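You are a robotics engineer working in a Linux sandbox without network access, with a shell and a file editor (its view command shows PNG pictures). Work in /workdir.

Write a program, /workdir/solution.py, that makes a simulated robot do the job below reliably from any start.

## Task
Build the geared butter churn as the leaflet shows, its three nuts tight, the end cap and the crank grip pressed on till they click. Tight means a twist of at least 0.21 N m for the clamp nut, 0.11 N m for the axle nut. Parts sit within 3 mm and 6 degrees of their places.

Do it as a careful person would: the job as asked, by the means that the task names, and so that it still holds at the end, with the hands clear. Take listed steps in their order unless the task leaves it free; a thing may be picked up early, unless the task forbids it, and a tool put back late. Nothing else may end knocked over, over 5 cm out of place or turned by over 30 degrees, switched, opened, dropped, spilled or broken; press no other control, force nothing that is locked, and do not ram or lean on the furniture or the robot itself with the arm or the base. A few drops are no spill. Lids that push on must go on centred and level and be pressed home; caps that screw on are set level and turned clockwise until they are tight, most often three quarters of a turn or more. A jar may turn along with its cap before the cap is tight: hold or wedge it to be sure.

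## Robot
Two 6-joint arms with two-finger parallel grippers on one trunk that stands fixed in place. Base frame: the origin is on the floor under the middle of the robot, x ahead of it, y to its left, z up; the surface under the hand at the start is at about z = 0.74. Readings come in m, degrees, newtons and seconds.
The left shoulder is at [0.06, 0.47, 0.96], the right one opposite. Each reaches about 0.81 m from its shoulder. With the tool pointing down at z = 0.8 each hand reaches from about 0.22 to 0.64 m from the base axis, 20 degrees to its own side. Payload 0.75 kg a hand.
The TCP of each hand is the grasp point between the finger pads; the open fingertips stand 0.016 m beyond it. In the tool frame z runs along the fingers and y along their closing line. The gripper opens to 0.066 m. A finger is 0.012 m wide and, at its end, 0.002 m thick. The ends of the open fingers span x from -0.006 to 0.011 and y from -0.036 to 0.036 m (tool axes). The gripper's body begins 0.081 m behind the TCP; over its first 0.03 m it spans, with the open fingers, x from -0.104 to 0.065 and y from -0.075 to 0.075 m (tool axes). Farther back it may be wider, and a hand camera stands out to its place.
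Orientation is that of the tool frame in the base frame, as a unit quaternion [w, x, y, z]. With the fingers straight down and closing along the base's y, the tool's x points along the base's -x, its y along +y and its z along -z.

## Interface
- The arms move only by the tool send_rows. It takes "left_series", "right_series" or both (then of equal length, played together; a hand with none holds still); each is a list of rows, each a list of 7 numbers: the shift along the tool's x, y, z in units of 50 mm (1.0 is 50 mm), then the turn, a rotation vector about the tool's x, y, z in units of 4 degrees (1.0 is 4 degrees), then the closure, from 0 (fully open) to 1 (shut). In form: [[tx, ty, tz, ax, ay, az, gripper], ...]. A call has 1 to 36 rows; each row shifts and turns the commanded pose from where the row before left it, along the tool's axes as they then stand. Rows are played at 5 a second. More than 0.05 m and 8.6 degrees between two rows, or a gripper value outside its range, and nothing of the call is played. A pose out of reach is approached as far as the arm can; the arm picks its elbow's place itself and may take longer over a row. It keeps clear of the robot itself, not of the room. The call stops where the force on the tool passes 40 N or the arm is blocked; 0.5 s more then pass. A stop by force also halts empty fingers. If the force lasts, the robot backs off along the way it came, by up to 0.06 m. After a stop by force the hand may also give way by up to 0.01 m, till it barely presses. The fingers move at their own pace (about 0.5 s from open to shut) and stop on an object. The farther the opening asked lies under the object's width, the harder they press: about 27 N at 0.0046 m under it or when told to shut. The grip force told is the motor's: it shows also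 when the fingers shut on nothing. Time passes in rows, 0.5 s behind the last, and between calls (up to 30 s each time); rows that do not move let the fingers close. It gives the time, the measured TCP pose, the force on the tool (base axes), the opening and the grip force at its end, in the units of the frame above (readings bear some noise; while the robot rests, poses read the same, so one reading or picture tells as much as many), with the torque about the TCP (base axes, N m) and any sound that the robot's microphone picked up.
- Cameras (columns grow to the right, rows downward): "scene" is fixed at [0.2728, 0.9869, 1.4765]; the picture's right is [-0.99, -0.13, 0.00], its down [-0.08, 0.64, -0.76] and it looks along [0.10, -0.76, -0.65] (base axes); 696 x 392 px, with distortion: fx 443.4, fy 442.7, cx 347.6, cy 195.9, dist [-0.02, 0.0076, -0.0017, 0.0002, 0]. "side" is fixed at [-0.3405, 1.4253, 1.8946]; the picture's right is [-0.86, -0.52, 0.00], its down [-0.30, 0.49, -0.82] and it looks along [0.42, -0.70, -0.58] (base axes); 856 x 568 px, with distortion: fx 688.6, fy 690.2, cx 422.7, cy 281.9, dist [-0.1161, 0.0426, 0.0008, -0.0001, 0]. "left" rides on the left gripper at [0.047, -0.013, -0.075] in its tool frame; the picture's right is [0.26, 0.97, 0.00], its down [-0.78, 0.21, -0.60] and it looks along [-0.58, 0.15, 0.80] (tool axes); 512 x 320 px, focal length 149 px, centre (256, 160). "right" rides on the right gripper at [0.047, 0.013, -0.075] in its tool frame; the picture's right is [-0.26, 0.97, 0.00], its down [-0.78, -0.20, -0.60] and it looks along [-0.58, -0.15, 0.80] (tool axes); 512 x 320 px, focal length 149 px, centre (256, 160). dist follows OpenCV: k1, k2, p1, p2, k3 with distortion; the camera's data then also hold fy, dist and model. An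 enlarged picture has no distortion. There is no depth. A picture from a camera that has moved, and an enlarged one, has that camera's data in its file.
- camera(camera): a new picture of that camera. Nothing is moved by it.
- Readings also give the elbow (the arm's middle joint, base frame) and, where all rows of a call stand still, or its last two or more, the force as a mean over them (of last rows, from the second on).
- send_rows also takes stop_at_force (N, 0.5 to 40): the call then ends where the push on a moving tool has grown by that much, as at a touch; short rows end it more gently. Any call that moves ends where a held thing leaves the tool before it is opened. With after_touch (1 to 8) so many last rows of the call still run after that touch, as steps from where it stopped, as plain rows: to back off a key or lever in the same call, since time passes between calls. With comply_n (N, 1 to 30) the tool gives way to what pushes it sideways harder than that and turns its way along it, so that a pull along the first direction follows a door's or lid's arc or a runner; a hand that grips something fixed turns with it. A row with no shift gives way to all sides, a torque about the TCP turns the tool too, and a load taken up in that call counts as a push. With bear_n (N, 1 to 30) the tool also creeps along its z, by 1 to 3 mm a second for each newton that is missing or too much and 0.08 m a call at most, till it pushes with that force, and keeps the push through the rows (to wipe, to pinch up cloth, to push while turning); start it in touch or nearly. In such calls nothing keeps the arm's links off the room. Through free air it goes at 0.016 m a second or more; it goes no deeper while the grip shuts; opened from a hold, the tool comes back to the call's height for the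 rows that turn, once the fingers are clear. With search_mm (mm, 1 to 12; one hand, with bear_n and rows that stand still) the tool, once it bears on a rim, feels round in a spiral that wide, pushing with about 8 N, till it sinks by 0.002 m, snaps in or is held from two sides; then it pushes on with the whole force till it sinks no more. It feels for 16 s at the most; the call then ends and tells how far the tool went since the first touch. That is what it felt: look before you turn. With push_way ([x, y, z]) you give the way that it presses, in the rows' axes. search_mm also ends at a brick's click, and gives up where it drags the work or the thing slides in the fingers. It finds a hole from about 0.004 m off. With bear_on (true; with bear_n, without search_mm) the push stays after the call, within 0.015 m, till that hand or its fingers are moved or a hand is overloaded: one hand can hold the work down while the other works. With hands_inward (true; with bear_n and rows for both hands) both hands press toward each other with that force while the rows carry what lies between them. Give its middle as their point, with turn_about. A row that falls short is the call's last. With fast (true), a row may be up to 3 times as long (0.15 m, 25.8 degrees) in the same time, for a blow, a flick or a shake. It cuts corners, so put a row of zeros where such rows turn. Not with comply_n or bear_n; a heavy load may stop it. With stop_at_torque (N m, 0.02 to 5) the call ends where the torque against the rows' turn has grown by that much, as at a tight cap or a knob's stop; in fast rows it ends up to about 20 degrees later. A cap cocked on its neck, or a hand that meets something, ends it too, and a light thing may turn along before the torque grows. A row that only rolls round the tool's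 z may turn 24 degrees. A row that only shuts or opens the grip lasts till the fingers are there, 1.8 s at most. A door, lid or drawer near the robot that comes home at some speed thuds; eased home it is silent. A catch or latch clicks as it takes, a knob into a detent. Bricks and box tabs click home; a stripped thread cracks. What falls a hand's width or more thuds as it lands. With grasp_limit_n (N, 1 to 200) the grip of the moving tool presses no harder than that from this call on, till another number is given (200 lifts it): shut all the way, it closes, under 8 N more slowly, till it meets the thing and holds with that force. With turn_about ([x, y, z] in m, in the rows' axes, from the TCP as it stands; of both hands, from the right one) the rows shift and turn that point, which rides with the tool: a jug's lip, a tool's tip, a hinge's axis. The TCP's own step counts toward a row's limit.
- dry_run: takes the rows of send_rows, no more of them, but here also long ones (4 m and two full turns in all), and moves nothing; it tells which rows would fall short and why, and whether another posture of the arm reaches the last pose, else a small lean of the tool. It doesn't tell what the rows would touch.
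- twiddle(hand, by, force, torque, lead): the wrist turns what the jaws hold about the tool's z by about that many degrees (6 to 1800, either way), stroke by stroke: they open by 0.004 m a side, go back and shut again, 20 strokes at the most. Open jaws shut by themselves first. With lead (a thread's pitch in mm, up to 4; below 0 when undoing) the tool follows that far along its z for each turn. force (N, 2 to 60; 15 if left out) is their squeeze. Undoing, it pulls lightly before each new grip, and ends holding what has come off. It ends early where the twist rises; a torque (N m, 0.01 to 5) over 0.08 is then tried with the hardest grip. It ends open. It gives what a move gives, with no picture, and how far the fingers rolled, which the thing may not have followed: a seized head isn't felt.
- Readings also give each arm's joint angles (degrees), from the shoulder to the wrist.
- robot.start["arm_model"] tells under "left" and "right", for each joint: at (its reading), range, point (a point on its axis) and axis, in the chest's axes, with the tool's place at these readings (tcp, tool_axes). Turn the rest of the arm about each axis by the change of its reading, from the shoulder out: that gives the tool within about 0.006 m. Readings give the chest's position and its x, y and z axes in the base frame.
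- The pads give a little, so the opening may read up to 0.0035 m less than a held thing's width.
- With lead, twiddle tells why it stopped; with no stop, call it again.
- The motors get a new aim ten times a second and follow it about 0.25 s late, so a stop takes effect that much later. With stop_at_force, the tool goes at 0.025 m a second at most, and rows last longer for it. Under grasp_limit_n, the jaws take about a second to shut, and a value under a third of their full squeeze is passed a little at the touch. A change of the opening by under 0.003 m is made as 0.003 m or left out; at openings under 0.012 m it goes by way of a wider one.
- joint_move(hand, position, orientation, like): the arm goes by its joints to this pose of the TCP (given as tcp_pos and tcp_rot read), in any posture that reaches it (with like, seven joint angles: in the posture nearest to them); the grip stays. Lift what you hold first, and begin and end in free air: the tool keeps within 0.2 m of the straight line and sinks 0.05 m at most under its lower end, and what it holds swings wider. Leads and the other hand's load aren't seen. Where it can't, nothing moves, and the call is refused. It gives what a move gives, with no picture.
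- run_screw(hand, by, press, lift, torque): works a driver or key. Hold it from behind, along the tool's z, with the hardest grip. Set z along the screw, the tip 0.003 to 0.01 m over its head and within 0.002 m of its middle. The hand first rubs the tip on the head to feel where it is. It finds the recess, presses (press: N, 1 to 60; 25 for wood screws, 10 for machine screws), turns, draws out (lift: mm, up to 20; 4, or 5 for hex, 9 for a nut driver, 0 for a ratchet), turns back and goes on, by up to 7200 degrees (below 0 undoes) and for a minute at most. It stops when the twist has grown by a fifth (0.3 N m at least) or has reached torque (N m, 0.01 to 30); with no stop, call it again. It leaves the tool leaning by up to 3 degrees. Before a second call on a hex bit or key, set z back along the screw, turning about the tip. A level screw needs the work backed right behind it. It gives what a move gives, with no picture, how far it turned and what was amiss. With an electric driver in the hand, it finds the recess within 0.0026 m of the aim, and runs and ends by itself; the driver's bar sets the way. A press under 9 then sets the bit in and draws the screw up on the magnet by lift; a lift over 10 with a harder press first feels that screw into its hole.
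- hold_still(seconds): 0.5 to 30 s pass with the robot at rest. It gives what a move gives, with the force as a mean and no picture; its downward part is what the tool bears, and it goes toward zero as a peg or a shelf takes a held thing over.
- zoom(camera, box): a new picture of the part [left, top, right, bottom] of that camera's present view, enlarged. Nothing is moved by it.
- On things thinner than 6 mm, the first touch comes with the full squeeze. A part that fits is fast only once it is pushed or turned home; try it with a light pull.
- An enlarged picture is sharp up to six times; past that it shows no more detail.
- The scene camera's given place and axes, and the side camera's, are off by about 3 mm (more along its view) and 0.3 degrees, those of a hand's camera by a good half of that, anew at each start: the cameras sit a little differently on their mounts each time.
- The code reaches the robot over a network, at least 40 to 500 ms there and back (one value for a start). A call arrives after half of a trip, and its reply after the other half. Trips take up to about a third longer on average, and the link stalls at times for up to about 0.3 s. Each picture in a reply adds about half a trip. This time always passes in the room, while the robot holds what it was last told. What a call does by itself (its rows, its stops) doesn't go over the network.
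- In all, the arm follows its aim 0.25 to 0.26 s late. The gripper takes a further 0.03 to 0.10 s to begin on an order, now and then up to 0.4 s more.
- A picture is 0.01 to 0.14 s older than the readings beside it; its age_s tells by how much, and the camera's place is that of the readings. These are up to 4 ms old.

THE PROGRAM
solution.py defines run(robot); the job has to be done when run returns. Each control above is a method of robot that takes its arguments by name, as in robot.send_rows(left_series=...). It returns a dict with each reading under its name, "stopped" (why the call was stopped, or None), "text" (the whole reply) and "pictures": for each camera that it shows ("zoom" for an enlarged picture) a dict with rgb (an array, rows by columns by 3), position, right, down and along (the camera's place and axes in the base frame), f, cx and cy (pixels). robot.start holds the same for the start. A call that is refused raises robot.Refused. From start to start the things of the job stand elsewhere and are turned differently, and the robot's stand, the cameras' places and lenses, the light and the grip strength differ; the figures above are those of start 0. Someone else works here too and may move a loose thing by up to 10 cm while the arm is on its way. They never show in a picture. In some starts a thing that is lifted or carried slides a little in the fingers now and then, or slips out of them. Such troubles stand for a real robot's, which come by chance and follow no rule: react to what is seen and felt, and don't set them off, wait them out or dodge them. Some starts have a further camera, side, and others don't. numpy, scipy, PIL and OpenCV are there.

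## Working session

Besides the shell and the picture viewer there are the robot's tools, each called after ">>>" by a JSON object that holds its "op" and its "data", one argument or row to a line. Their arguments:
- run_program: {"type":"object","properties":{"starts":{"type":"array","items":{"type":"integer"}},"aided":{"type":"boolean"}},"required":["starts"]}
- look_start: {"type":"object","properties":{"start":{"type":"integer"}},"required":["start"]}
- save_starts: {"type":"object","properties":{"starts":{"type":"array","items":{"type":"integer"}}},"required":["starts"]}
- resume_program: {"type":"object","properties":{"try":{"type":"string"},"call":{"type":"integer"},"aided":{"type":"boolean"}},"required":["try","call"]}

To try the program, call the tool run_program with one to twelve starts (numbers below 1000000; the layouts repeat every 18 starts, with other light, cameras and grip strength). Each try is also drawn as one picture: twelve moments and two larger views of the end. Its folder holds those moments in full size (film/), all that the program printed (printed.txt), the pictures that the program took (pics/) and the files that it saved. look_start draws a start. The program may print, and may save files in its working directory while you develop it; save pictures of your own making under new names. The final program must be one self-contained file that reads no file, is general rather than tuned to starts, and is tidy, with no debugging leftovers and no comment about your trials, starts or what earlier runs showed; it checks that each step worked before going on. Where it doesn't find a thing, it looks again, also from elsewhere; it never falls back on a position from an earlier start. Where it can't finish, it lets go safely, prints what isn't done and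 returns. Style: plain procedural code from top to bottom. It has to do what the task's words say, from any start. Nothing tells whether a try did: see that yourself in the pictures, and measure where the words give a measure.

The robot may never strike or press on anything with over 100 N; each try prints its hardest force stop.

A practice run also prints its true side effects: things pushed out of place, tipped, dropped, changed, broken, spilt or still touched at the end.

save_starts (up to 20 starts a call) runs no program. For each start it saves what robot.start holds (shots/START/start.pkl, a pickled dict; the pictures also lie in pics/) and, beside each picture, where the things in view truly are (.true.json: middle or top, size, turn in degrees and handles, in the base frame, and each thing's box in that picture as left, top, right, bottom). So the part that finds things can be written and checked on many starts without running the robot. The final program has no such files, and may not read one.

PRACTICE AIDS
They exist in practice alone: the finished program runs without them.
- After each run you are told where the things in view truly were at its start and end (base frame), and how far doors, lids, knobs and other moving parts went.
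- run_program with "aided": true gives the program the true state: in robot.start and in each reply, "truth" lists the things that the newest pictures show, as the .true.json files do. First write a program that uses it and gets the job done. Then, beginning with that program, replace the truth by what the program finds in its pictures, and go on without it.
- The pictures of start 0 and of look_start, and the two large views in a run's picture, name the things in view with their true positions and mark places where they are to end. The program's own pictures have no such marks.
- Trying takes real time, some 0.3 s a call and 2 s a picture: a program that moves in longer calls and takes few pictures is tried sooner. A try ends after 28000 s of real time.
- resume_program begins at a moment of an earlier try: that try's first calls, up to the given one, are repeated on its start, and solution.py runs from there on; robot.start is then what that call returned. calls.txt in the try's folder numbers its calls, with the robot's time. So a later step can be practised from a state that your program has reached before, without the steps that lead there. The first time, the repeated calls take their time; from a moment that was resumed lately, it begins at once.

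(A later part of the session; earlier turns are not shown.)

```bash
cd /workdir; cat src/c_fit.py src/d_belief.py
```

```text
# ---------------------------------------------------------------- fitting shapes to pictures

TONES = np.array([[1 / 3, 1 / 3, 1 / 3], [1.6, -1.6, 0], [0, -1.6, 1.6]])
TINTS = np.zeros((10, 2))
TINTS[[BLUE, WOOD, ORANGE, BRASS, GREEN, RED]] = (-0.51, 0.57), (0.26, -0.33), (1.05, -0.36), (0.35, -1.15), (-0.9, -0.53), (1.2, 0)

NO_FIT = {"match": 0.0, "worth": -1.0, "seen": 0.0, "information": np.zeros((6, 6)), "views": []}


def project(pic, points):
    c = (np.atleast_2d(points) - pic["T"][:3, 3]) @ pic["T"][:3, :3]
    depth = np.maximum(c[:, 2], 1e-4)
    x, y = c[:, 0] / depth, c[:, 1] / depth
    if pic["dist"] is not None:
        k1, k2, p1, p2, k3 = pic["dist"]
        r = np.minimum(x * x + y * y, 2.0)
        g = 1 + k1 * r + k2 * r * r + k3 * r ** 3
        x, y = x * g + 2 * p1 * x * y + p2 * (r + 2 * x * x), y * g + p1 * (r + 2 * y * y) + 2 * p2 * x * y
    return np.c_[pic["f"] * x + pic["cx"], pic["fy"] * y + pic["cy"]]


def in_view(pic, points, margin=2.0):
    uv = project(pic, points)
    height, width = pic["rgb"].shape[:2]
    ahead = (np.atleast_2d(points) - pic["T"][:3, 3]) @ pic["T"][:3, 2] > 0.01
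    return ahead & (uv.min(1) > margin) & (uv[:, 0] < width - 1 - margin) & (uv[:, 1] < height - 1 - margin)


def as_picture(raw):
    """A picture as the robot gives it, with its camera's pose as a matrix."""
    u, _, v = np.linalg.svd(np.array([raw["right"], raw["down"], raw["along"]], float).T)
    return {"rgb": np.asarray(raw["rgb"]), "T": frame(u @ v, raw["position"]), "dist": raw.get("dist"),
            "f": raw["f"], "fy": raw.get("fy", raw["f"]), "cx": raw["cx"] - 0.5, "cy": raw["cy"] - 0.5, "slopes": {}}


def slopes(pic, blur):
    """Steps of brightness, redness and blueness to the right and downward, as shares of the light there."""
    if blur not in pic["slopes"]:
        rgb = pic["rgb"].astype(np.float32) + 14
        soft = cv2.GaussianBlur(rgb, (0, 0), blur)
        light = cv2.blur(cv2.blur(soft, (int(2 * blur) * 2 + 7,) * 2), (7, 7))
        gain = 2.5 * np.hypot(blur, 0.9) / 8
        pic["slopes"][blur] = [cv2.transform(cv2.Sobel(soft, -1, k, 1 - k) / light, TONES * gain) for k in (1, 0)]
    return pic["slopes"][blur]


def sample(image, uv):
    flat = uv.reshape(-1, 2).astype(np.float32)
    count = len(flat)
    flat = np.concatenate([flat, np.zeros((-count % 512, 2), np.float32)]).reshape(-1, 512, 2)
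    values = cv2.remap(image, flat, None, cv2.INTER_LINEAR, borderMode=cv2.BORDER_REPLICATE)
    return values.reshape((-1,) + image.shape[2:])[:count].reshape(uv.shape[:-1] + image.shape[2:])


def hidden(eye, points, tris):
    """Which of the points lie behind one of the triangles, seen from the eye."""
    rays, corners = points - eye, tris - eye
    ahead = unit(rays.mean(0))
    corners = corners[np.einsum("ij,ij->i", np.cross(corners[:, 0], corners[:, 1]), corners[:, 2]) < 0]
    across = unit(np.cross(ahead, np.eye(3)[np.argmin(np.abs(ahead))]))
    axes = np.array([across, np.cross(ahead, across), ahead]).T
    p, c = rays @ axes, corners @ axes
    keep = c[:, :, 2].max(1) > 1e-3
    corners, c = corners[keep], c[keep]
    p, c = p[:, :2] / np.maximum(p[:, 2:], 1e-6), c[:, :, :2] / np.maximum(c[:, :, 2:], 1e-6)
    low, high = c.min(1), c.max(1)
    keep = (low < p.max(0)).all(1) & (high > p.min(0)).all(1)
    corners, low, high = corners[keep], low[keep], high[keep]
    i, j = np.nonzero((p[:, :1] > low[:, 0]) & (p[:, :1] < high[:, 0]) & (p[:, 1:] > low[:, 1]) & (p[:, 1:] < high[:, 1]))
    walls = np.cross(corners, np.roll(corners, -1, axis=1))
    inside = (np.einsum("nkj,nj->nk", walls[j], rays[i]) <= 0).all(1)
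    i, j = i[inside], j[inside]
    normal = walls[j].sum(1)
    share = np.einsum("nj,nj->n", normal, corners[j, 0]) / np.minimum(np.einsum("nj,nj->n", normal, rays[i]), -1e-15)
    result = np.zeros(len(points), bool)
    result[i[(1 - share) * np.linalg.norm(rays[i], axis=1) > 0.8 * MM]] = True
    return result


def outline(shape, pose, pic, cover=None, count=500):
    """Points along the edges of the shape that the picture should show, in the shape's own axes."""
    back = inverse(pose)
    eye = carry(back, pic["T"][:3, 3])
    edges = shape["edges"]
    facing = np.einsum("nkj,nj->nk", edges[:, 2:], unit(eye - edges[:, :2].mean(1)))
    rim = facing[:, 0] * facing[:, 1] < 0
    chosen = np.flatnonzero((rim | shape["sharp"] & (facing.min(1) > 0.1)) & (shape["strength"] > 0))
    ends = carry(pose, edges[chosen, :2].reshape(-1, 3))
    uv = np.clip(project(pic, ends), -300, 1200).reshape(-1, 2, 2)
    shown = in_view(pic, ends, -300).reshape(-1, 2).any(1)
    total = np.cumsum(np.linalg.norm(uv[:, 1] - uv[:, 0], axis=1) * shown)
    if not len(total) or total[-1] < 20:
        return None
    spacing = max(total[-1] / (1.6 * count), 1.5)
    marks = np.arange(spacing / 2, total[-1], spacing)
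    k = np.searchsorted(total, marks)
    before = np.r_[0, total][k]
    share = ((marks - before) / (total[k] - before))[:, None]
    e = chosen[k]
    points = edges[e, 0] * (1 - share) + edges[e, 1] * share
    keep = in_view(pic, carry(pose, points), 4)
    if keep.sum() < 8:
        return None
    points, e = points[keep], e[keep]
    outward = unit(edges[e, 2] + edges[e, 3])
    keep = ~hidden(eye, points + outward * 0.15 * MM, shape["tris"])
    if cover is not None and len(cover):
        keep &= ~hidden(eye, points, carry(back, cover))
    if keep.sum() < 8:
        return None
    points, outward, e = points[keep], outward[keep], e[keep]
    beside = points + outward * 2.5 * np.linalg.norm(points - eye, axis=1, keepdims=True) / pic["f"]
    outer = rim[e] & ~hidden(eye, eye + 3 * (beside - eye), shape["tris"])
    colour = shape["colour"][e]
    return {"pic": pic, "points": points, "along": unit(edges[e, 1] - edges[e, 0]), "outward": outward, "edge": e,
            "tint": unit(TINTS[colour]) * outer[:, None], "faint": np.where(colour == GLASS, 0.04, 0.1), "spacing": spacing,
            "weight": np.where(outer, 1.0, 0.5) * shape["strength"][e]}


def on_picture(marks, pose):
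    """Where the outline's points fall in their picture, and the direction out of the shape there."""
    pic = marks["pic"]
    uv = project(pic, carry(pose, marks["points"]))
    along = unit(project(pic, carry(pose, marks["points"] + marks["along"] * 1e-5)) - uv)
    out = project(pic, carry(pose, marks["points"] + marks["outward"] * 1e-5)) - uv
    normal = along[:, ::-1] * (1, -1)
    return uv, normal * np.where((normal * out).sum(1) < 0, -1, 1)[:, None]


def likeness(marks, spots, normal, blur):
    """How much each of a point's spots looks like its edge (1 at most), and the size of the step there."""
    right, down = (sample(s, spots) for s in slopes(marks["pic"], blur))
    nx, ny = normal.astype(np.float32).T[:, :, None, None]
    across, along = right * nx + down * ny, down * nx - right * ny
    power, stray = np.einsum("nkj,nkj->nk", across, across), np.einsum("nkj,nkj->nk", along, along)
    step = np.sqrt(power)
    fall = -np.einsum("nkj,nj->nk", across[:, :, 1:], marks["tint"])
    wrong = marks["tint"].any(1)[:, None] * (1 - np.clip(fall / (0.3 * step + 0.02), 0, 1))
    return (power - stray) / (power + stray + marks["faint"][:, None] ** 2) * (1 - 0.7 * wrong), step


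def rates(marks, pose, normal):
    """Pixels along each normal for each of the six ways of nudging the pose."""
    pic = marks["pic"]
    world = carry(pose, marks["points"])
    c = (world - pic["T"][:3, 3]) @ pic["T"][:3, :3]
    ray = np.c_[normal, -(normal * c[:, :2]).sum(1) / c[:, 2]] * pic["f"] / c[:, 2:] @ pic["T"][:3, :3].T
    return np.c_[ray, np.cross(world - pose[:3, 3], ray)]


def nearest_edges(marks, pose, reach):
    """For each point the offset in pixels to the best edge within reach, and how plain that edge is."""
    uv, normal = on_picture(marks, pose)
    offsets = np.linspace(-reach - 1, reach + 1, int(min(4 * reach + 5, 41)))
    plain, strength = likeness(marks, uv[:, None] + normal[:, None] * offsets[:, None], normal, 0.7)
    peak = (strength[:, 1:-1] >= strength[:, :-2]) & (strength[:, 1:-1] > strength[:, 2:])
    plain = np.maximum(plain[:, 1:-1], 0)
    best = np.argmax(peak * plain * strength[:, 1:-1] ** 0.3 * np.exp(-0.7 * (offsets[1:-1] / reach) ** 2), axis=1)
    rows = np.arange(len(uv))
    a, b, c = (strength[rows, best + k] for k in range(3))
    fine = np.clip(0.5 * (a - c) / np.minimum(a - 2 * b + c, -1e-9), -0.5, 0.5) * (offsets[1] - offsets[0])
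    return uv, normal, offsets[best + 1] + fine, plain[rows, best] * peak[rows, best]


def refine(shape, pose, pics, spread, expected, cover=None, reaches=(4, 3, 2, 1.5, 1.5)):
    """Draw the pose to the nearest edges. spread: covariance of the pose about what is expected."""
    prior = np.linalg.inv(spread)
    views, drawn = [], None
    for reach in reaches:
        if drawn is None or norm(gap(drawn, pose) * (1, 1, 1, 0.03, 0.03, 0.03)) > 1.0 * MM:
            views, drawn = [v for v in (outline(shape, pose, p, cover) for p in pics) if v], pose
        if not views:
            return dict(NO_FIT, pose=pose)
        found = [nearest_edges(v, pose, reach) for v in views]
        J = np.concatenate([rates(v, pose, f[1]) for v, f in zip(views, found)])
        offset = np.concatenate([f[2] for f in found])
        plain = np.concatenate([f[3] for f in found])
        weight = np.concatenate([v["weight"] * min(v["spacing"] / 12, 1.0) for v in views])
        pull, step = gap(pose, expected), np.zeros(6)
        for width in (1.0, 0.7, 0.5, 0.4):
            w = weight * plain / (1 + ((offset - J @ step) / (reach * width)) ** 2) ** 2 / max(0.25 * reach, 0.5) ** 2
            information = J.T @ (J * w[:, None])
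            step = np.linalg.solve(information + prior, J.T @ (w * offset) + prior @ pull)
        pose = nudge(pose, step)
    match = float((weight * plain * np.exp(-((offset - J @ step) / 1.2) ** 2)).sum() / weight.sum())
    surprise = float((pull - step) @ prior @ (pull - step))
    return {"pose": pose, "match": match, "worth": match - 0.004 * surprise, "information": information, "views": views,
            "seen": sum(len(v["points"]) * v["spacing"] for v in views)}


def seek(shape, pose, pic, spread, cover, count):
    """The best few poses on a grid along the ways in which the spread moves the outline most."""
    marks = outline(shape, pose, pic, cover, 140)
    if marks is None:
        return []
    uv, normal = on_picture(marks, pose)
    root = np.linalg.cholesky(spread)
    moves = np.stack([rates(marks, pose, normal * 0 + way) @ root for way in np.eye(2)], 1)
    across = np.einsum("nk,nkj->nj", normal, moves)
    squares, ways = np.linalg.eigh(across.T @ across / len(uv))
    sizes, pitch = np.sqrt(np.maximum(squares, 1e-9)), 2.0
    while np.prod(2 * np.round(3.2 * sizes / pitch - 0.3) + 1) > 2500:
        pitch *= 1.1
    ends = np.round(3.2 * sizes / pitch - 0.3)
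    nodes = np.stack(np.meshgrid(*[np.arange(-n, n + 1) for n in ends]), -1).reshape(-1, 6)
    nodes = nodes[np.linalg.norm(nodes * pitch / sizes, axis=1) < 3.8]
    steps = nodes * pitch / sizes @ ways.T
    spots = uv[:, None] + np.einsum("nkj,mj->nmk", moves, steps, optimize=True)
    score = marks["weight"] @ likeness(marks, spots, normal, float(round(0.7 * pitch)))[0] / marks["weight"].sum()
    score -= 0.004 * (steps ** 2).sum(1)
    poses, top = [], score.max()
    while len(poses) < count and score.max() >= top - 0.15:
        best = np.argmax(score)
        poses.append(nudge(pose, root @ steps[best]))
        score[np.abs(nodes - nodes[best]).max(1) <= 1] = -9
    if pitch < 2.7:
        return poses
    narrow = root @ ways * np.minimum(0.45 * pitch / sizes, 1)
    return [p for coarse in poses for p in seek(shape, coarse, pic, narrow @ narrow.T, cover, 1)]


def fit(shape, pose, pics, spread, cover=None, count=3):
    """The pose near the given one at which the shape suits the pictures best."""
    fits = [refine(shape, first, pics, spread, pose, cover) for first in seek(shape, pose, pics[0], spread, cover, count)]
    return max(fits + [dict(NO_FIT, pose=pose)], key=lambda f: f["worth"])


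def spread_of(move, tilt, spin=None, rise=None, R=np.eye(3)):
    """A covariance for nudges from deviations in mm and degrees, across and along the z of R."""
    spin, rise = tilt if spin is None else spin, move if rise is None else rise
    C = np.zeros((6, 6))
    C[:3, :3] = R @ np.diag((np.array([move, move, rise]) * MM) ** 2) @ R.T
    C[3:, 3:] = R @ np.diag(np.radians([tilt, tilt, spin]) ** 2) @ R.T
    return C


# ---------------------------------------------------------------- the arms' geometry (degrees, from the shoulder)

HANDS = ("left", "right")
SIDE = {"left": 1, "right": -1}
UPPER_ARM, FOREARM, HAND_LENGTH = np.array([0.05955, 0, 0.3]), 0.3, 0.2
LOWEST = np.array([-120, -90, 36, -100, 15, -168])
HIGHEST = np.array([120, 68, 170, 100, 122, 168])


def chain(q):
    """The tool's pose, and each joint's axis with a point on it."""
    upper = about_z(q[0]) @ about_y(q[1])
    fore = upper @ about_y(q[2])
    rolled = fore @ about_z(q[3])
    tool = rolled @ about_y(q[4]) @ about_z(q[5])
    elbow = upper @ UPPER_ARM
    wrist = elbow + fore[:, 2] * FOREARM
    axes = np.array([UP, upper[:, 1], upper[:, 1], fore[:, 2], rolled[:, 1], tool[:, 2]])
    return frame(tool, wrist + tool[:, 2] * HAND_LENGTH), axes, np.array([0 * UP, 0 * UP, elbow, wrist, wrist, wrist])


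def angles(T):
    """The joint angles for a tool pose, elbow up; the arm stretches toward a pose that is too far."""
    wrist, upper = T[:3, 3] - HAND_LENGTH * T[:3, 2], norm(UPPER_ARM)
    bend = np.arccos(np.clip((wrist @ wrist - upper ** 2 - FOREARM ** 2) / (2 * upper * FOREARM), -1, 1))
    lean = np.arctan2(norm(wrist[:2]), wrist[2]) - np.arctan2(FOREARM * np.sin(bend), upper + FOREARM * np.cos(bend))
    kink = np.arctan2(UPPER_ARM[0], UPPER_ARM[2])
    M = (about_z(heading(wrist)) @ about_y(np.degrees(lean + bend))).T @ T[:3, :3]
    return np.degrees([np.arctan2(wrist[1], wrist[0]), lean - kink, bend + kink,
                       np.arctan2(M[1, 2], M[0, 2]), np.arccos(np.clip(M[2, 2], -1, 1)), np.arctan2(M[2, 1], -M[2, 0])])


def allowed(q):
    return bool((q > LOWEST).all() and (q < HIGHEST).all())


# ---------------------------------------------------------------- what the robot believes
# Arms, cameras and parts form one tree of frames. Each frame has six unknowns (for a flange, the errors of the
# joint readings), all share one covariance, and every fitted picture is a Kalman update of them all.

PARTS = ("stand", "jar", "paddle", "seal ring", "gear plate", "clamp nut 1", "clamp nut 2", "bush", "small gear",
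         "end cap", "large gear", "axle nut", "crank grip")
FRAMES = PARTS + ("leaflet", "scene", "side") + tuple(h + k for h in HANDS for k in (" shoulder", " flange", "", " camera"))
SLOT = {name: slice(6 * k, 6 * k + 6) for k, name in enumerate(FRAMES)}
DOUBT = np.zeros((6 * len(FRAMES),) * 2)
PARENT, POSE, ARM = {}, {}, {}
FLEX = spread_of(1.0, 0.25)


def kind(part):
    return part.rstrip(" 12")


def put(name, parent, pose, spread):
    """Believe afresh that the frame has this pose in its parent's axes (None: the base frame)."""
    PARENT[name], POSE[name] = parent, pose
    DOUBT[SLOT[name]] = DOUBT[:, SLOT[name]] = 0
    DOUBT[SLOT[name], SLOT[name]] = spread


def loosen(name, spread):
    DOUBT[SLOT[name], SLOT[name]] += spread


def world(name):
    return np.eye(4) if name is None else world(PARENT[name]) @ POSE[name]


def lineage(name):
    return [] if name is None else [name] + lineage(PARENT[name])


def set_joints(hand, q):
    """Take new joint readings. The flex that was seen in one posture fades as the arm leaves it."""
    arm = ARM[hand]
    kept = np.exp(-norm(q - arm["joints"]) / 70)
    DOUBT[SLOT[hand]] *= kept
    DOUBT[:, SLOT[hand]] *= kept
    loosen(hand, FLEX * (1 - kept ** 2))
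    POSE[hand] = nudge(np.eye(4), kept * gap(np.eye(4), POSE[hand]))
    arm["joints"] = q
    POSE[hand + " flange"] = chain(q + arm["errors"])[0]


def joints_for(hand, T):
    """What the joints will read when the tool truly has this pose."""
    return angles(inverse(world(hand + " shoulder")) @ T @ inverse(POSE[hand])) - ARM[hand]["errors"]


def sway(name, point):
    """How the unknowns move a point that rides with the frame, and turn it."""
    H = np.zeros((6, len(DOUBT)))
    for link in lineage(name):
        above = world(PARENT[link])
        if link.endswith("flange"):
            arm = ARM[link.split()[0]]
            _, axes, points = chain(arm["joints"] + arm["errors"])
            axes = axes @ above[:3, :3].T
            H[:, SLOT[link]] = np.c_[np.cross(axes, point - carry(above, points)), axes].T
        else:
            axes = above[:3, :3].T
            H[:, SLOT[link]] = np.block([[axes, 0 * axes], [np.cross(axes, point - carry(above, POSE[link][:3, 3])), axes]]).T
    return H


def sway_between(name, other):
    point = world(name)[:3, 3]
    return sway(name, point) - sway(other, point)


def doubt_between(name, other):
    H = sway_between(name, other)
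    return H @ DOUBT @ H.T + spread_of(0.02, 0.01)


def learn(name, camera, found, floor):
    """Update the belief with a fit that was made from it. floor: the covariance that no picture can beat."""
    H, before = sway_between(name, camera), doubt_between(name, camera)
    damping = np.linalg.inv(np.eye(6) + found["information"] @ floor)
    blend = np.linalg.inv(np.eye(6) + damping @ found["information"] @ before) @ damping
    trusted = before @ blend @ (np.linalg.inv(before) + found["information"]) @ gap(world(name), found["pose"])
    seen = inverse(world(camera)) @ nudge(world(name), trusted)
    gain = DOUBT @ H.T @ np.linalg.inv(before)
    for _ in range(3):
        step = gain @ gap(world(name), world(camera) @ seen)
        for link in POSE:
            if link.endswith("flange"):
                arm = ARM[link.split()[0]]
                arm["errors"] = arm["errors"] + np.degrees(step[SLOT[link]])
                POSE[link] = chain(arm["joints"] + arm["errors"])[0]
            else:
                POSE[link] = nudge(POSE[link], step[SLOT[link]])
    shrunk = DOUBT - DOUBT @ H.T @ blend @ found["information"] @ H @ DOUBT
    DOUBT[:] = (shrunk + shrunk.T) / 2
```

```bash
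cd /workdir; cat src/e_move.py src/f_look.py
```

```text
# ---------------------------------------------------------------- room around the arm

TABLE = 0.74
FULL_OPENING = 0.066
HAND_BOXES = np.array([[(-33, -75, -122), (33, 75, -81)], [(-112, -25, -150), (0, 25, -81)],
                       [(0, -28, -105), (66, 28, -62)], [(-40, -38, -232), (40, 38, -120)]]) * MM
HAND_CORNERS = np.array([[box[k >> j & 1, j] for j in range(3)] for box in HAND_BOXES for k in range(8)])


def cloud_of(shape, spacing=5 * MM):
    """Points on the shape's edges, no nearer to each other than they need be."""
    ends = shape["edges"][:, :2]
    counts = (np.linalg.norm(ends[:, 1] - ends[:, 0], axis=1) / spacing).astype(int) + 2
    points = np.concatenate([np.linspace(a, b, n) for (a, b), n in zip(ends, counts)])
    return points[np.unique(np.round(points / spacing), axis=0, return_index=True)[1]]


CLOUDS = {name: cloud_of(shape) for name, shape in SHAPES.items()}
RADIUS = {name: np.hypot(*cloud[:, :2].T).max() for name, cloud in CLOUDS.items()}
HEIGHT = {name: shape["edges"][:, :2, 2].max() for name, shape in SHAPES.items()}
PLATFORM = np.array([(0.17, y, z) for y in np.arange(-0.7, 0.7, 0.015) for z in (0.78, 0.81, 0.835)])


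def known_things(without=()):
    return [name for name in POSE if kind(name) in SHAPES and not set(lineage(name)) & set(without)]


def obstacles(without=()):
    return np.concatenate([PLATFORM] + [carry(world(name), CLOUDS[kind(name)]) for name in known_things(tuple(without) + HANDS)])


def tool_at(hand, q):
    return world(hand + " shoulder") @ chain(q + ARM[hand]["errors"])[0] @ POSE[hand]


def clearance(hand, q, opening, cloud, load=None):
    """About how far hand, forearm and load keep from the cloud and the table. load: (kind, pose in the hand)."""
    shoulder = world(hand + " shoulder")
    tool, _, joints = chain(q + ARM[hand]["errors"])
    tool, (elbow, wrist) = shoulder @ tool, carry(shoulder, joints[2:4])
    gaps = [0.06, carry(tool, HAND_CORNERS)[:, 2].min() - TABLE]
    p = carry(inverse(tool), cloud)
    p = p[np.einsum("ij,ij->i", p, p) < 0.27 ** 2]
    if len(p):
        x, y, back = p[:, 0] / MM, (np.abs(p[:, 1]) - opening / 2) / MM, 16 - p[:, 2] / MM
        gaps.append(MM * np.max([-back, back - 97, -26 - x, x - 28, 0.94 * (-1.4 - 0.36 * back - x), 0.96 * (x - 8.7 - 0.29 * back),
                                 -y, y - 28, 0.92 * (y - 2 - 0.44 * back)], axis=0).min())
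        gaps += [np.maximum(low - p, p - high).max(1).min() for low, high in HAND_BOXES]
    high = cloud[cloud[:, 2] > min(elbow[2], wrist[2]) - 0.1] - elbow
    if len(high):
        share = np.clip(high @ (wrist - elbow) / FOREARM ** 2, 0, 1)
        gaps.append(np.linalg.norm(high - share[:, None] * (wrist - elbow), axis=1).min() - 0.04)
    if load:
        name, pose = load[0], tool @ load[1]
        p = carry(inverse(pose), cloud)
        gaps.append(np.max([np.hypot(p[:, 0], p[:, 1]) - RADIUS[name], -p[:, 2], p[:, 2] - HEIGHT[name]], axis=0).min())
        gaps.append(carry(pose, CLOUDS[name])[:, 2].min() - TABLE)
    return min(gaps)


# ---------------------------------------------------------------- moving
# A joint rests off its command by a steady bias and, against its way, by its friction band. Both are added
# to what is sent, and the bias is corrected after each free move.

BAND = np.array([0.25, 0.55, 0.33, 0.08, 0.06, 0.2])
LEAST_STEP = np.array([0.25, 0.2, 0.25, 0, 0, 0])
HEARD = []


class Setback(Exception):
    """A step went wrong in a way that a fresh look and another try may mend."""


def read_pose(reply, hand):
    w, x, y, z = reply[hand + "_tcp_rot"]
    return frame(Rotation.from_quat([x, y, z, w]).as_matrix(), reply[hand + "_tcp_pos"])


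def take_readings(reply):
    for hand in HANDS:
        set_joints(hand, angles(inverse(ARM[hand]["shoulder"]) @ read_pose(reply, hand)))
        ARM[hand]["opening"] = reply[hand + "_gripper_width"]
    HEARD.append(reply.get("heard") or "")
    return reply


def take_over(hand):
    """After the robot has moved the arm by itself, its command is where the arm is."""
    ARM[hand]["aim"] = ARM[hand]["joints"]


def row_between(A, B, closure):
    step = inverse(A) @ B
    return [float(v) for v in np.r_[step[:3, 3] / 0.05, np.degrees(turn_of(step[:3, :3])) / 4, closure]]


def rows_needed(a, b, stride=0.04):
    step = gap(chain(a)[0], chain(b)[0])
    return int(max(norm(step[:3]) / stride, np.degrees(norm(step[3:])) / 7.5, np.abs(a - b).max() / 9)) + 1


def play(robot, hand, goals, free=True, **options):
    """Take the joints through the goals, one to a row. free: nothing is touched, so the bias can be measured."""
    arm, rows = ARM[hand], []
    first, way = arm["joints"], np.zeros(6)
    for before, goal in zip([first] + list(goals), list(goals) + [goals[-1]]):
        step = goal - before
        way = np.where(step * way < 0, step, way + step)
        aim = goal + arm["bias"] + BAND * np.clip(way / 0.2, -1, 1)
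        poses = [chain(q)[0] for q in np.linspace(arm["aim"], aim, rows_needed(arm["aim"], aim, 0.047) + 1)]
        rows += [row_between(A, B, arm["closure"]) for A, B in zip(poses, poses[1:])]
        arm["aim"] = aim
    for k in range(0, len(rows), 36):
        reply = take_readings(robot.send_rows(**{hand + "_series": rows[k:k + 36]}, **options))
        if reply["stopped"]:
            take_over(hand)
            return reply
    if free:
        miss = goals[-1] - arm["joints"]
        trust = np.where((np.abs(goals[-1] - first).max() > 10) | (np.abs(miss) > 0.45), 0.85, 0.45)
        arm["bias"] = np.clip(arm["bias"] + trust * miss, -4, 4)
    return reply


def move(robot, hand, goals):
    reply = play(robot, hand, goals)
    if reply["stopped"]:
        raise Setback(reply["stopped"])


def set_opening(robot, hand, opening, **options):
    ARM[hand]["closure"] = float(np.clip(1 - opening / FULL_OPENING, 0, 1))
    reply = take_readings(robot.send_rows(**{hand + "_series": [[0.0] * 6 + [ARM[hand]["closure"]]] * 2}, **options))
    if reply["stopped"]:
        take_over(hand)
    return reply


def within_reach(hand, T):
    """The joints for the pose, drawn in toward the shoulder as far as is needed."""
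    inward = unit((ARM[hand]["shoulder"][:3, 3] - T[:3, 3]) * (1, 1, 0))
    for way in np.arange(0, 0.2, 0.002):
        q = joints_for(hand, shift(*inward * way) @ T)
        if q[2] > LOWEST[2] - 4:
            break
    return q


def line(hand, A, B, stride=0.02):
    step = gap(A, B)
    count = int(max(norm(step[:3]) / stride, np.degrees(norm(step[3:])) / 6)) + 1
    return [within_reach(hand, nudge(A, step * k / count)) for k in range(1, count + 1)]


def raised(T, height):
    return shift(z=height) @ T


def load_of(hand):
    return next(((kind(part), POSE[part]) for part in PARTS if PARENT.get(part) == hand), None)


def route(hand, goal):
    """Up, across and down to the goal, no higher than is needed to pass well clear of everything."""
    here, cloud, load = world(hand), obstacles(), load_of(hand)
    choices = []
    for height in np.arange(min(here[2, 3], goal[2, 3]), 1.13, 0.025):
        up = line(hand, here, raised(here, max(height - here[2, 3], 0)), 0.03)
        down = line(hand, goal, raised(goal, max(height - goal[2, 3], 0)), 0.025)[::-1] + [within_reach(hand, goal)]
        count = rows_needed(up[-1], down[0], 0.033)
        across = list(np.linspace(up[-1], down[0], count + 1)[1:])
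        room = min(clearance(hand, q, ARM[hand]["opening"], cloud, load) for q in across[:-1] or across)
        choices.append((min(room, 0.024) - 0.01 * height, up + up[-1:] + across + down))
        if room > 0.024:
            break
    return max(choices, key=lambda choice: choice[0])[1]


def travel(robot, hand, goal):
    move(robot, hand, route(hand, goal))


def glide(hand, goal, point=(0, 0, 0), stride=0.012):
    """A straight way to the pose. Joints that would hardly move stay put, and the wrist brings the point into line."""
    path, q = line(hand, world(hand), goal, stride), ARM[hand]["joints"]
    stay = np.abs(path[-1] - q) < LEAST_STEP
    trim = np.where(stay, q - path[-1], 0)
    _, axes, points = chain(path[-1] + ARM[hand]["errors"])
    arms = carry(inverse(world(hand + " shoulder")) @ goal, point) - points
    J = np.c_[np.cross(axes, arms) / (0.2 * MM, 0.2 * MM, 2 * MM), axes / np.radians([0.3, 0.3, 0.1])].T
    trim[3:] = np.linalg.lstsq(J[:, 3:], -J @ trim, rcond=None)[0]
    return [np.where(stay, q, p + trim) for p in path]


def settle(robot, hand, goal, tolerance=0.6 * MM, point=(0, 0, 0)):
    """Go the short way to the pose, and correct till the point, which rides with the tool, is over its place."""
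    for _ in range(5):
        move(robot, hand, glide(hand, goal, point))
        miss = carry(goal, point) - carry(world(hand), point)
        if norm(miss[:2]) < tolerance and abs(miss[2]) < tolerance + 1.0 * MM:
            break


def park(robot, hand):
    rest = frame(about_z(25 * SIDE[hand]) @ DOWN, (0.33, 0.63 * SIDE[hand], 1.03))
    if norm(gap(world(hand), rest)[:3]) > 0.06:
        travel(robot, hand, rest)


def make_way(robot, hand):
    park(robot, HANDS[hand == "left"])


def roll(robot, hand, degrees, pace=23.5, **options):
    """Turn the last joint alone."""
    arm, count = ARM[hand], int(abs(degrees) / pace) + 1
    rows = [[0.0] * 5 + [float(degrees / count / 4), arm["closure"]]] * count
    arm["aim"] = arm["aim"] + (0, 0, 0, 0, 0, degrees)
    reply = take_readings(robot.send_rows(**{hand + "_series": rows}, **options))
    if reply["stopped"]:
        take_over(hand)
    return reply


# ---------------------------------------------------------------- looking

LENS = {}
LEAST_MATCH = {"jar": 0.22}
FLOOR = spread_of(0.12, 0.15)


def eye_of(camera):
    return camera + " camera" if camera in HANDS else camera


def snapshot(robot, camera, box=None):
    if box is None:
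        raw = robot.camera(camera=camera)["pictures"][camera]
    else:
        raw = robot.zoom(camera=camera, box=[float(v) for v in box])["pictures"]["zoom"]
    return dict(as_picture(raw), camera=camera, T=world(eye_of(camera)))


def close_up(robot, camera, points, margin):
    """An enlarged picture of the points with so many metres around them."""
    lens = dict(LENS[camera], T=world(eye_of(camera)))
    size = np.array(lens["rgb"].shape[1::-1], float)
    uv = np.clip(project(lens, points), 0, size)
    border = margin * lens["f"] / norm(points.mean(0) - lens["T"][:3, 3]) + 3
    half = size / 2 * np.clip(((np.ptp(uv, axis=0) + 2 * border) / size).max(), 1 / 6, 1)
    middle = np.clip((uv.min(0) + uv.max(0)) / 2, half, size - half)
    return snapshot(robot, camera, np.r_[middle - half, middle + half] if half[0] < 0.45 * size[0] else None)


def cover_for(name, camera):
    """All the triangles that may stand between the camera and the thing."""
    tris = [carry(world(other), SHAPES[kind(other)]["tris"]) for other in known_things() if other != name]
    if camera in HANDS:
        tris.append(carry(world(camera), fingers_shape(ARM[camera]["opening"] - 0.6 * MM)["tris"] * (1.04, 1, 1) + (0, 0, 0.5 * MM)))
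    return np.concatenate(tris + [np.zeros((0, 3, 3))])


def examine(name, pics, extra=0.0):
    """Fit the thing where it is believed to be. The pictures are from one camera that hasn't moved since."""
    camera = pics[0]["camera"]
    for pic in pics:
        pic["T"] = world(eye_of(camera))
    return fit(SHAPES[kind(name)], world(name), pics, doubt_between(name, eye_of(camera)) + extra, cover_for(name, camera))


def convincing(name, found):
    return found["match"] > LEAST_MATCH.get(name, 0.42) and found["seen"] > 60


def observe(name, pics, jump=None):
    """Learn the thing's place from the pictures. jump: the covariance of a shift that it may have had unseen."""
    found = examine(name, pics)
    if jump is not None:
        axes = np.kron(np.eye(2), world(PARENT[name])[:3, :3])
        farther = examine(name, pics, axes @ jump @ axes.T)
        if convincing(name, farther) and farther["match"] > found["worth"] + 0.06:
            loosen(name, jump)
            found = farther
    if convincing(name, found):
        learn(name, eye_of(pics[0]["camera"]), found, FLOOR)
    return convincing(name, found)


def picture_of(robot, camera, name, jump=None):
    spread = doubt_between(name, eye_of(camera)) + (0 if jump is None else jump)
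    return close_up(robot, camera, carry(world(name), CLOUDS[kind(name)]), 2.2 * np.sqrt(np.linalg.eigvalsh(spread[:3, :3]).max()))


def look(robot, camera, name, jump=None):
    return observe(name, [picture_of(robot, camera, name, jump)], jump)


def calibrate_camera(robot, hand):
    """Learn from the fingers' outline how the camera sits on the hand."""
    for opening in (0.024, FULL_OPENING):
        set_opening(robot, hand, opening)
        pics = [snapshot(robot, hand), snapshot(robot, hand, (164, 80, 348, 195))]
        found = fit(fingers_shape(ARM[hand]["opening"]), world(hand), pics[::-1], doubt_between(hand, eye_of(hand)))
        if found["match"] > 0.4:
            learn(hand, eye_of(hand), found, spread_of(0.15, 0.3))


def begin(start):
    for table in (PARENT, POSE, ARM, LENS):
        table.clear()
    DOUBT[:] = 0
    for camera, raw in start["pictures"].items():
        LENS[camera] = as_picture(raw)
        if camera not in HANDS:
            put(camera, None, LENS[camera]["T"], spread_of(3, 0.3, rise=6, R=LENS[camera]["T"][:3, :3]))
    chest = frame(np.array(start["chest axes"]).T, start["chest position"])
    for hand in HANDS:
        shoulder = chest @ shift(0.06, 0.47 * SIDE[hand])
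        q = angles(inverse(shoulder) @ read_pose(start, hand))
        ARM[hand] = {"shoulder": shoulder, "joints": q, "errors": np.zeros(6), "aim": q, "bias": np.zeros(6),
                     "closure": 0.0, "opening": start[hand + "_gripper_width"]}
        put(hand + " shoulder", None, shoulder, spread_of(8, 0.3))
        put(hand + " flange", hand + " shoulder", chain(q)[0], np.diag(np.radians([1.5, 1, 1, 3.5, 2.2, 2.6]) ** 2))
        put(hand, hand + " flange", np.eye(4), FLEX)
        mount = about_z(-14.86 * SIDE[hand]) @ about_y(-36.66) @ about_z(90)
        put(eye_of(hand), hand, frame(mount, (0.047, -0.0126 * SIDE[hand], -0.075)), spread_of(2, 0.25))
```

```bash
cd /workdir; cat src/g_plan.py
```

```text
# ---------------------------------------------------------------- choosing holds

# For each kind: how high the fingertips go on it and how wide it is there (mm), and the turns of the hand that suit it.
ANY_TURN = range(0, 360, 15)
HOLDS = {
    "jar": (88, 3.3, ANY_TURN),
    "paddle": (112, 8, ANY_TURN),
    "seal ring": (5, 9.6, ANY_TURN),
    "gear plate": (15, 22, (0, 15, 30, 150, 165, 180, 195, 210, 330, 345)),
    "clamp nut": (4.5, 27.4, ANY_TURN),
    "bush": (7.5, 23.8, ANY_TURN),
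    "small gear": (10, 18, ANY_TURN),
    "end cap": (3.5, 15.7, ANY_TURN),
    "large gear": (14, 22, (45, 60, 75, 90, 105, 120, 135, 225, 240, 255, 270, 285, 300, 315)),
    "axle nut": (4.5, 24.6, ANY_TURN),
    "crank grip": (30, 23, ANY_TURN),
}
WALLS = {"jar": 48.35, "seal ring": 47.2}
TILTS = (0, 10, 20, 30, 38, 44, 49, -10, -20, -30)
HOVER = 0.045


def open_for(part):
    return min(HOLDS[kind(part)][1] + 18, 66) * MM


def tool_on(point, yaw, tilt, forward=2.5):
    """The tool's pose with the point between the fingertips, leaning about their closing line."""
    R = about_z(yaw) @ about_y(-tilt) @ DOWN
    lift = 4 * np.cos(np.radians(tilt)) + 5 * abs(np.sin(np.radians(tilt)))
    return frame(R, np.array(point) + UP * lift * MM - R @ (forward * MM, 0, 12 * MM))


def lean_cost(tilt):
    return abs(tilt) / 25 + 0.4 * (tilt < 0)


def upright_holds(name):
    """Each hold on an upright part as (cost, lean, pose of the tool in the part's axes)."""
    tip, _, yaws = HOLDS[name]
    holds = []
    for yaw in yaws:
        spots = [about_z(yaw)[:2, 1] * WALLS[name] * side for side in (1, -1)] if name in WALLS else \
            [(0, AXLE * (name == "gear plate"))]
        askew = abs(wrap(yaw, 180)) / 40 if name == "gear plate" else 0
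        holds += [(lean_cost(tilt) + askew, tilt, tool_on(np.r_[spot, tip] * MM, yaw, tilt, 1.0 if "nut" in name and not tilt else 2.5))
                  for spot in spots for tilt in TILTS]
    return holds


UPRIGHT_HOLDS = {name: upright_holds(name) for name in HOLDS}


def upright(part):
    return world(part)[2, 2] > 0.85


def holds_on(part):
    """The holds on the part as it stands or lies now."""
    name, pose = kind(part), world(part)
    if upright(part):
        return UPRIGHT_HOLDS[name]
    waist = carry(pose, (0, 0, (HOLDS[name][0] + 5) * MM))
    waist[2] = max(waist[2] - 5 * MM, TABLE + 2 * MM)
    yaws = ANY_TURN if pose[2, 2] < -0.85 else heading(pose[:3, 2]) + np.array([0, 180])
    return [(lean_cost(tilt), tilt, inverse(pose) @ tool_on(waist + about_z(yaw)[:, 1] * WALLS.get(name, 0) * MM, yaw, tilt))
            for yaw in yaws for tilt in TILTS + (-40,)]


def strain(q):
    """How awkward a posture is; infinite if the arm can't take it."""
    return abs(q[5]) / 150 + abs(q[3]) / 90 + max(55 - q[2], 0) / 25 + max(q[4] - 105, 0) / 25 if allowed(q) else np.inf


def tightness(hand, tool, opening, cloud):
    """How close the hand comes to things on its way down to the pose; infinite if too close."""
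    room = min(clearance(hand, within_reach(hand, raised(tool, h)), opening, cloud) for h in (0, 0.025, 0.06))
    return max(0.018 - room, 0) / 0.007 if room > 0.005 else np.inf


def cheapest(options, further, limit=np.inf):
    """The option, a tuple that begins with its cost, that is cheapest once the dearer test is added."""
    best = None
    for option in sorted(options, key=lambda o: o[0]):
        if option[0] >= limit:
            break
        cost = option[0] + further(option)
        if cost < limit:
            best, limit = (cost,) + option[1:], cost
    return best


def ways_to_take(part):
    """Each (cost, hand, lean, hold) with which an arm reaches the part."""
    ways = [(cost + strain(joints_for(hand, world(part) @ hold)), hand, tilt, hold) for cost, tilt, hold in holds_on(part) for hand in HANDS]
    return [way for way in ways if way[0] < np.inf]


def best_way(part, ways, cloud):
    return cheapest(ways, lambda o: tightness(o[1], world(part) @ o[3], open_for(part), cloud)) or (np.inf,)


def stretch(hand, points):
    """How far out from the shoulder the points lie, seen from above."""
    return np.linalg.norm(np.asarray(points)[..., :2] - ARM[hand]["shoulder"][:2, 3], axis=-1)


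# ---------------------------------------------------------------- planning the assembly

# For each part: what it goes on and its place there, then the heights above that place (mm) at which it
# first passes something, at which it begins to fit closely, and at which it rests before it is screwed or pressed.
SEATS = {
    "jar": ("stand", (0, 0, 14), 12, 12, 0),
    "paddle": ("jar", (0, 0, 6), 105, 40, 0),
    "seal ring": ("jar", (0, 0, 102), 55, 8, 0),
    "gear plate": ("stand", (0, 0, 121), 50, 19, 0),
    "clamp nut 1": ("stand", (ROD, 0, 134), 13, 13, 8),
    "clamp nut 2": ("stand", (-ROD, 0, 134), 13, 13, 8),
    "bush": ("gear plate", (0, 0, 6.6), 43, 43, 0),
    "small gear": ("paddle", (0, 0, 124), 27, 27, 0),
    "end cap": ("paddle", (0, 0, 144), 7, 7, 0),
    "large gear": ("gear plate", (0, AXLE, 23), 40, 40, 0),
    "axle nut": ("gear plate", (0, AXLE, 51.3), 11.7, 11.7, 7),
    "crank grip": ("large gear", (0, CRANK, 8), 18, 18, 0),
}
SEAT_TURNS = {"gear plate": (0, 180), "small gear": (0, 90, 180, 270)}


def seat_of(part, yaw):
    return standing(*np.array(SEATS[part][1]) * MM, yaw)


def later_trouble(part, pose):
    """How hard this pose of a part makes it to fit the ones that follow."""
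    if part == "gear plate":
        return max(stretch("left", carry(pose, (0, AXLE * MM, 0))) - 0.48, 0) / 0.02
    if part == "large gear":
        pin = carry(pose, (0, CRANK * MM, 0))
        near = norm((pin - world("paddle")[:3, 3])[:2])
        return max(stretch("left", pin) - 0.5, 0) / 0.02 + max(0.07 - near, 0) / 0.01
    return 0


def plan_mount(part, most_tilt=90):
    """The cheapest (cost, hold, yaw on the seat) for the left hand to take the part and fit it, or None."""
    if not upright(part):
        return None
    parent, here, cloud = world(SEATS[part][0]), world(part), obstacles([part])
    home = (parent @ seat_of(part, 0))[:3, 3]
    above = cloud[(cloud[:, 2] > home[2] + (HOLDS[kind(part)][0] + 3) * MM) & (np.hypot(*(cloud - home)[:, :2].T) > 0.01)]
    seats = [(yaw, parent @ seat_of(part, yaw)) for yaw in SEAT_TURNS.get(part, range(0, 360, 20))]

    def fitting(hold):
        options = [(strain(joints_for("left", raised(seat @ hold, SEATS[part][2] * MM))) + later_trouble(part, seat), yaw, seat @ hold)
                   for yaw, seat in seats]
        return cheapest(options, lambda o: tightness("left", o[2], (HOLDS[kind(part)][1] + 10) * MM, above)) or (np.inf,)

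    options = [(cost + strain(joints_for("left", here @ hold)), hold) for cost, tilt, hold in holds_on(part)
               if abs(tilt) <= most_tilt * ("nut" not in part)]
    best = cheapest(options, lambda o: tightness("left", here @ o[1], open_for(part), cloud) + fitting(o[1])[0])
    return best and best + (fitting(best[1])[1],)


# ---------------------------------------------------------------- planning moves on the table

SPOTS = np.array([(x, y, TABLE) for x in np.arange(0.26, 0.63, 0.02) for y in np.arange(-0.3, 0.63, 0.02)])
BASE = np.array([0.09, 0.062])
TRAIL = 0.16
CHURN = np.concatenate([CLOUDS["stand"], carry(seat_of("jar", 0), CLOUDS["jar"])] + [
    carry(seat_of("gear plate", yaw) @ T, CLOUDS[name])
    for yaw in (0, 180) for name, T in (("gear plate", np.eye(4)), ("large gear", seat_of("large gear", 0)))])


def room_map(outlines):
    """A function that tells how far points lie from all the outlines, seen from above."""
    free = np.full((400, 250), 255, np.uint8)
    for points in outlines:
        cv2.fillConvexPoly(free, cv2.convexHull(((points[:, :2] + (0, 0.7)) / 0.004).astype(np.int32)), 0)
    room = cv2.distanceTransform(free, cv2.DIST_L2, 5) * 0.004
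    return lambda points: sample(room, (points[..., :2] + (0, 0.7)) / 0.004)


def ground_of(part, pose):
    """Points all over the part, seen from above."""
    cloud = carry(pose, CLOUDS[kind(part)])
    rim = cloud[np.argmax(cloud[:, :2] @ circle(1, 16).T, axis=0)]
    return np.concatenate([rim.mean(0) + (rim - rim.mean(0)) * share for share in (1, 0.65, 0.3)])


def rests_for(part, hold):
    """The ways to rest the part from this hold, as (cost, pose over the origin): as it is, or turned toward upright."""
    R = world(part)[:3, :3]
    if upright(part):
        turns = [(0, swing(R[:, 2], UP))]
    elif R[2, 2] < -0.85:
        turns = [(18, np.eye(3))] + [(9, turn(R @ hold[:3, 1] * np.pi / 2 * way)) for way in (1, -1)]
    else:
        turns = [(9, np.eye(3)), (0, swing(R[:, 2], UP))]
    rests = []
    for cost, change in turns:
        lean = change @ R @ hold[:3, :3]
        if -0.72 < lean[2, 0] < 0.73 and lean[2, 2] < -0.6 or -0.78 < lean[2, 0] < 0 > lean[2, 2]:
            rest = frame(change @ R)
            rest[:3, 3] = -rest[:3, 2] * (1, 1, 0) * HEIGHT[kind(part)] / 2 - UP * carry(rest, CLOUDS[kind(part)])[:, 2].min()
            rests.append((cost, rest))
    return rests


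def plan_move(part, track=()):
    """The cheapest (cost, hand, hold, place) that brings the part nearer to being fitted by the left hand, or None."""
    here, cloud = world(part), obstacles([part])
    things = [PLATFORM] + [carry(world(name), CLOUDS[kind(name)]) for name in known_things((part,) + HANDS)]
    things += [carry(T, CHURN) for T in list(track) + [world("stand")]]
    room, headroom = room_map(things), room_map([p[p[:, 2] > TABLE + 0.07] for p in things if p[:, 2].max() > TABLE + 0.07])
    bother = np.linalg.norm(SPOTS - here[:3, 3], axis=1) + np.maximum(0.33 - SPOTS[:, 0], 0) / 0.07

    def placing(hand, hold):
        options = []
        for cost, rest in rests_for(part, hold):
            for yaw in range(0, 360, 20):
                turned = frame(about_z(yaw)) @ rest
                tool = turned @ hold
                wrist = np.linalg.norm(SPOTS + carry(tool, (0, 0, -HAND_LENGTH)) - ARM[hand]["shoulder"][:3, 3], axis=1)
                handle, gaps = SPOTS + carry(tool, (0, 0, 0.012)), room(SPOTS[:, None] + ground_of(part, turned)).min(1)
                far = stretch("left", handle)
                costs = cost + bother + np.maximum(far - 0.53, 0) / 0.03 + np.maximum(0.33 - far, 0) / 0.02
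                costs += np.where(gaps > 0.015, np.maximum(0.045 - gaps, 0) / 0.025, np.inf) + np.maximum(0.09 - headroom(handle), 0) / 0.025
                costs += np.where(wrist < 0.587, np.maximum(wrist - 0.56, 0) / 0.03, np.inf)
                for k in np.argsort(costs)[:12 if cost == 0 else 3]:
                    place = shift(*SPOTS[k]) @ turned
                    options.append((costs[k] + strain(joints_for(hand, raised(place @ hold, 0.01))), place))
        return cheapest(options, lambda o: tightness(hand, o[1] @ hold, open_for(part), cloud) + raising(o[1]), 25) or (np.inf,)

    def raising(place):
        if abs(place[2, 2]) > 0.5:
            return 0
        tools = [tool_on(place[:3, 3] + place[:3, 2] * 0.03, heading(place[:3, 2] * way), tilt) for way, tilt in ((-1, 44), (1, -40))]
        options = [(strain(joints_for(hand, T)), hand, T) for T in tools for hand in HANDS]
        return max((cheapest(options, lambda o: tightness(o[1], o[2], open_for(part), cloud)) or (np.inf,))[0] - 1.2, 0)

    groups = {}
    for way in ways_to_take(part):
        groups.setdefault((way[1], way[2], way[3][2, 2] > 0), []).append(way)
    best = cheapest([best_way(part, ways, cloud) for ways in groups.values()], lambda o: placing(o[1], o[3])[0])
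    return best and (best[0], best[1], best[3], placing(best[1], best[3])[1])


def rods_of(pose):
    return carry(pose, [(ROD * MM, 0, 0), (-ROD * MM, 0, 0)])


def trailed(pose, rod, way, distance):
    """The stand's pose after one rod has been pulled so far along a heading; it follows like a trailer."""
    start = rods_of(pose)[rod]
    askew = np.radians(wrap(heading(start - pose[:3, 3]) - way))
    yaw = way + np.degrees(2 * np.arctan(np.tan(askew / 2) * np.exp(-distance / TRAIL)))
    return frame(about_z(yaw + 180 * rod), start + about_z(way)[:, 0] * distance - about_z(yaw)[:, 0] * ROD * MM)


def in_the_way(track, rod):
    """The loose parts that the stand or the hand would meet along these poses of the stand."""
    blockers = []
    for part in PARTS[1:]:
        if part in POSE and PARENT[part] is None:
            pose, radius = world(part), RADIUS[kind(part)] if upright(part) else HEIGHT[kind(part)]
            seen = np.array([carry(inverse(T), pose[:3, 3])[:2] for T in track])
            gaps = np.linalg.norm(np.maximum(np.abs(seen) - BASE, 0), axis=1) - radius
            to_hand = np.linalg.norm(seen - (ROD * MM * (1 - 2 * rod), 0), axis=1) - radius
            if gaps.min() < 0.018 or HEIGHT[kind(part)] > 0.1 and to_hand.min() < 0.06:
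                blockers.append(part)
    return blockers


def loose_near(pose):
    return [part for part in PARTS[1:] if part in POSE and PARENT[part] is None and norm((world(part) - pose)[:2, 3]) < 0.3]


def hindrance(part, ways, cloud):
    """How much harder the cloud makes it to take the part."""
    return min(best_way(part, ways, cloud)[0], 15) - min(best_way(part, ways, PLATFORM)[0], 15)


def hemmed_in(stand):
    """The loose parts that would be much harder to take once the churn stands at this pose."""
    return [part for part in loose_near(stand) if part in PARTS[4:] and hindrance(part, ways_to_take(part), carry(stand, CHURN)) > 1.1]


def plan_drag():
    """The cheapest (cost, rod, heading, track, parts in the way, tool's pose) to get the stand in reach, or None.
    A track of one pose means that the stand may stay."""
    here = world("stand")
    ways = {part: ways_to_take(part) for part in loose_near(here)}
    shut_off = [part for part in ways if hindrance(part, ways[part], carry(here, CLOUDS["stand"])) > 2]
    far = stretch("left", rods_of(here)).max()
    options = [(max(far - 0.54, 0) / 0.012, 0, 0, [here], [])] if far < 0.562 else []
    for rod in (0, 1):
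        for way in range(40, 230, 10):
            if angle_between(rods_of(here)[rod] - here[:3, 3], about_z(way)[:, 0]) < 80:
                track = [trailed(here, rod, way, d) for d in np.arange(0, 0.36, 0.015)]
                for k, end in enumerate(track[2:], 2):
                    far, edge = stretch("left", rods_of(end)).max(), carry(end, CLOUDS["stand"])[:, 0].min()
                    if edge > 0.24 and far > 0.42:
                        blockers = in_the_way(track[:k + 1], rod)
                        cost = 2 + max(far - 0.525, 0) / 0.012 + len(blockers) + 0.06 * k + max(0.33 - edge, 0) / 0.05
                        options.append((cost, rod, way, track[:k + 1], blockers))

    def holding(rod, way, track, blockers):
        if len(track) == 1:
            return 0, None
        cloud, others = obstacles(blockers), obstacles(blockers + ["stand"])
        pull = shift(*rods_of(track[-1])[rod] - rods_of(here)[rod])
        tools = [(tilt, tool_on(rods_of(here)[rod] + 0.072 * UP, way + side, tilt) @ shift(z=0.01))
                 for side in (90, -90) for tilt in (0, 10, 20, 30, 38)]
        return cheapest([(tilt / 50 + (strain(joints_for("left", T)) + strain(joints_for("left", pull @ T))) / 2, T) for tilt, T in tools],
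                        lambda o: (tightness("left", o[1], 0.04, cloud) + tightness("left", pull @ o[1], 0.04, others)) / 2) or (np.inf,)

    def hindering(track):
        return sum(hindrance(part, ways[part], carry(track[-1], CLOUDS["stand"])) for part in shut_off)

    best = cheapest(options, lambda o: holding(*o[1:])[0] + hindering(o[3]))
    return best and best + (holding(*best[1:])[1],)
```

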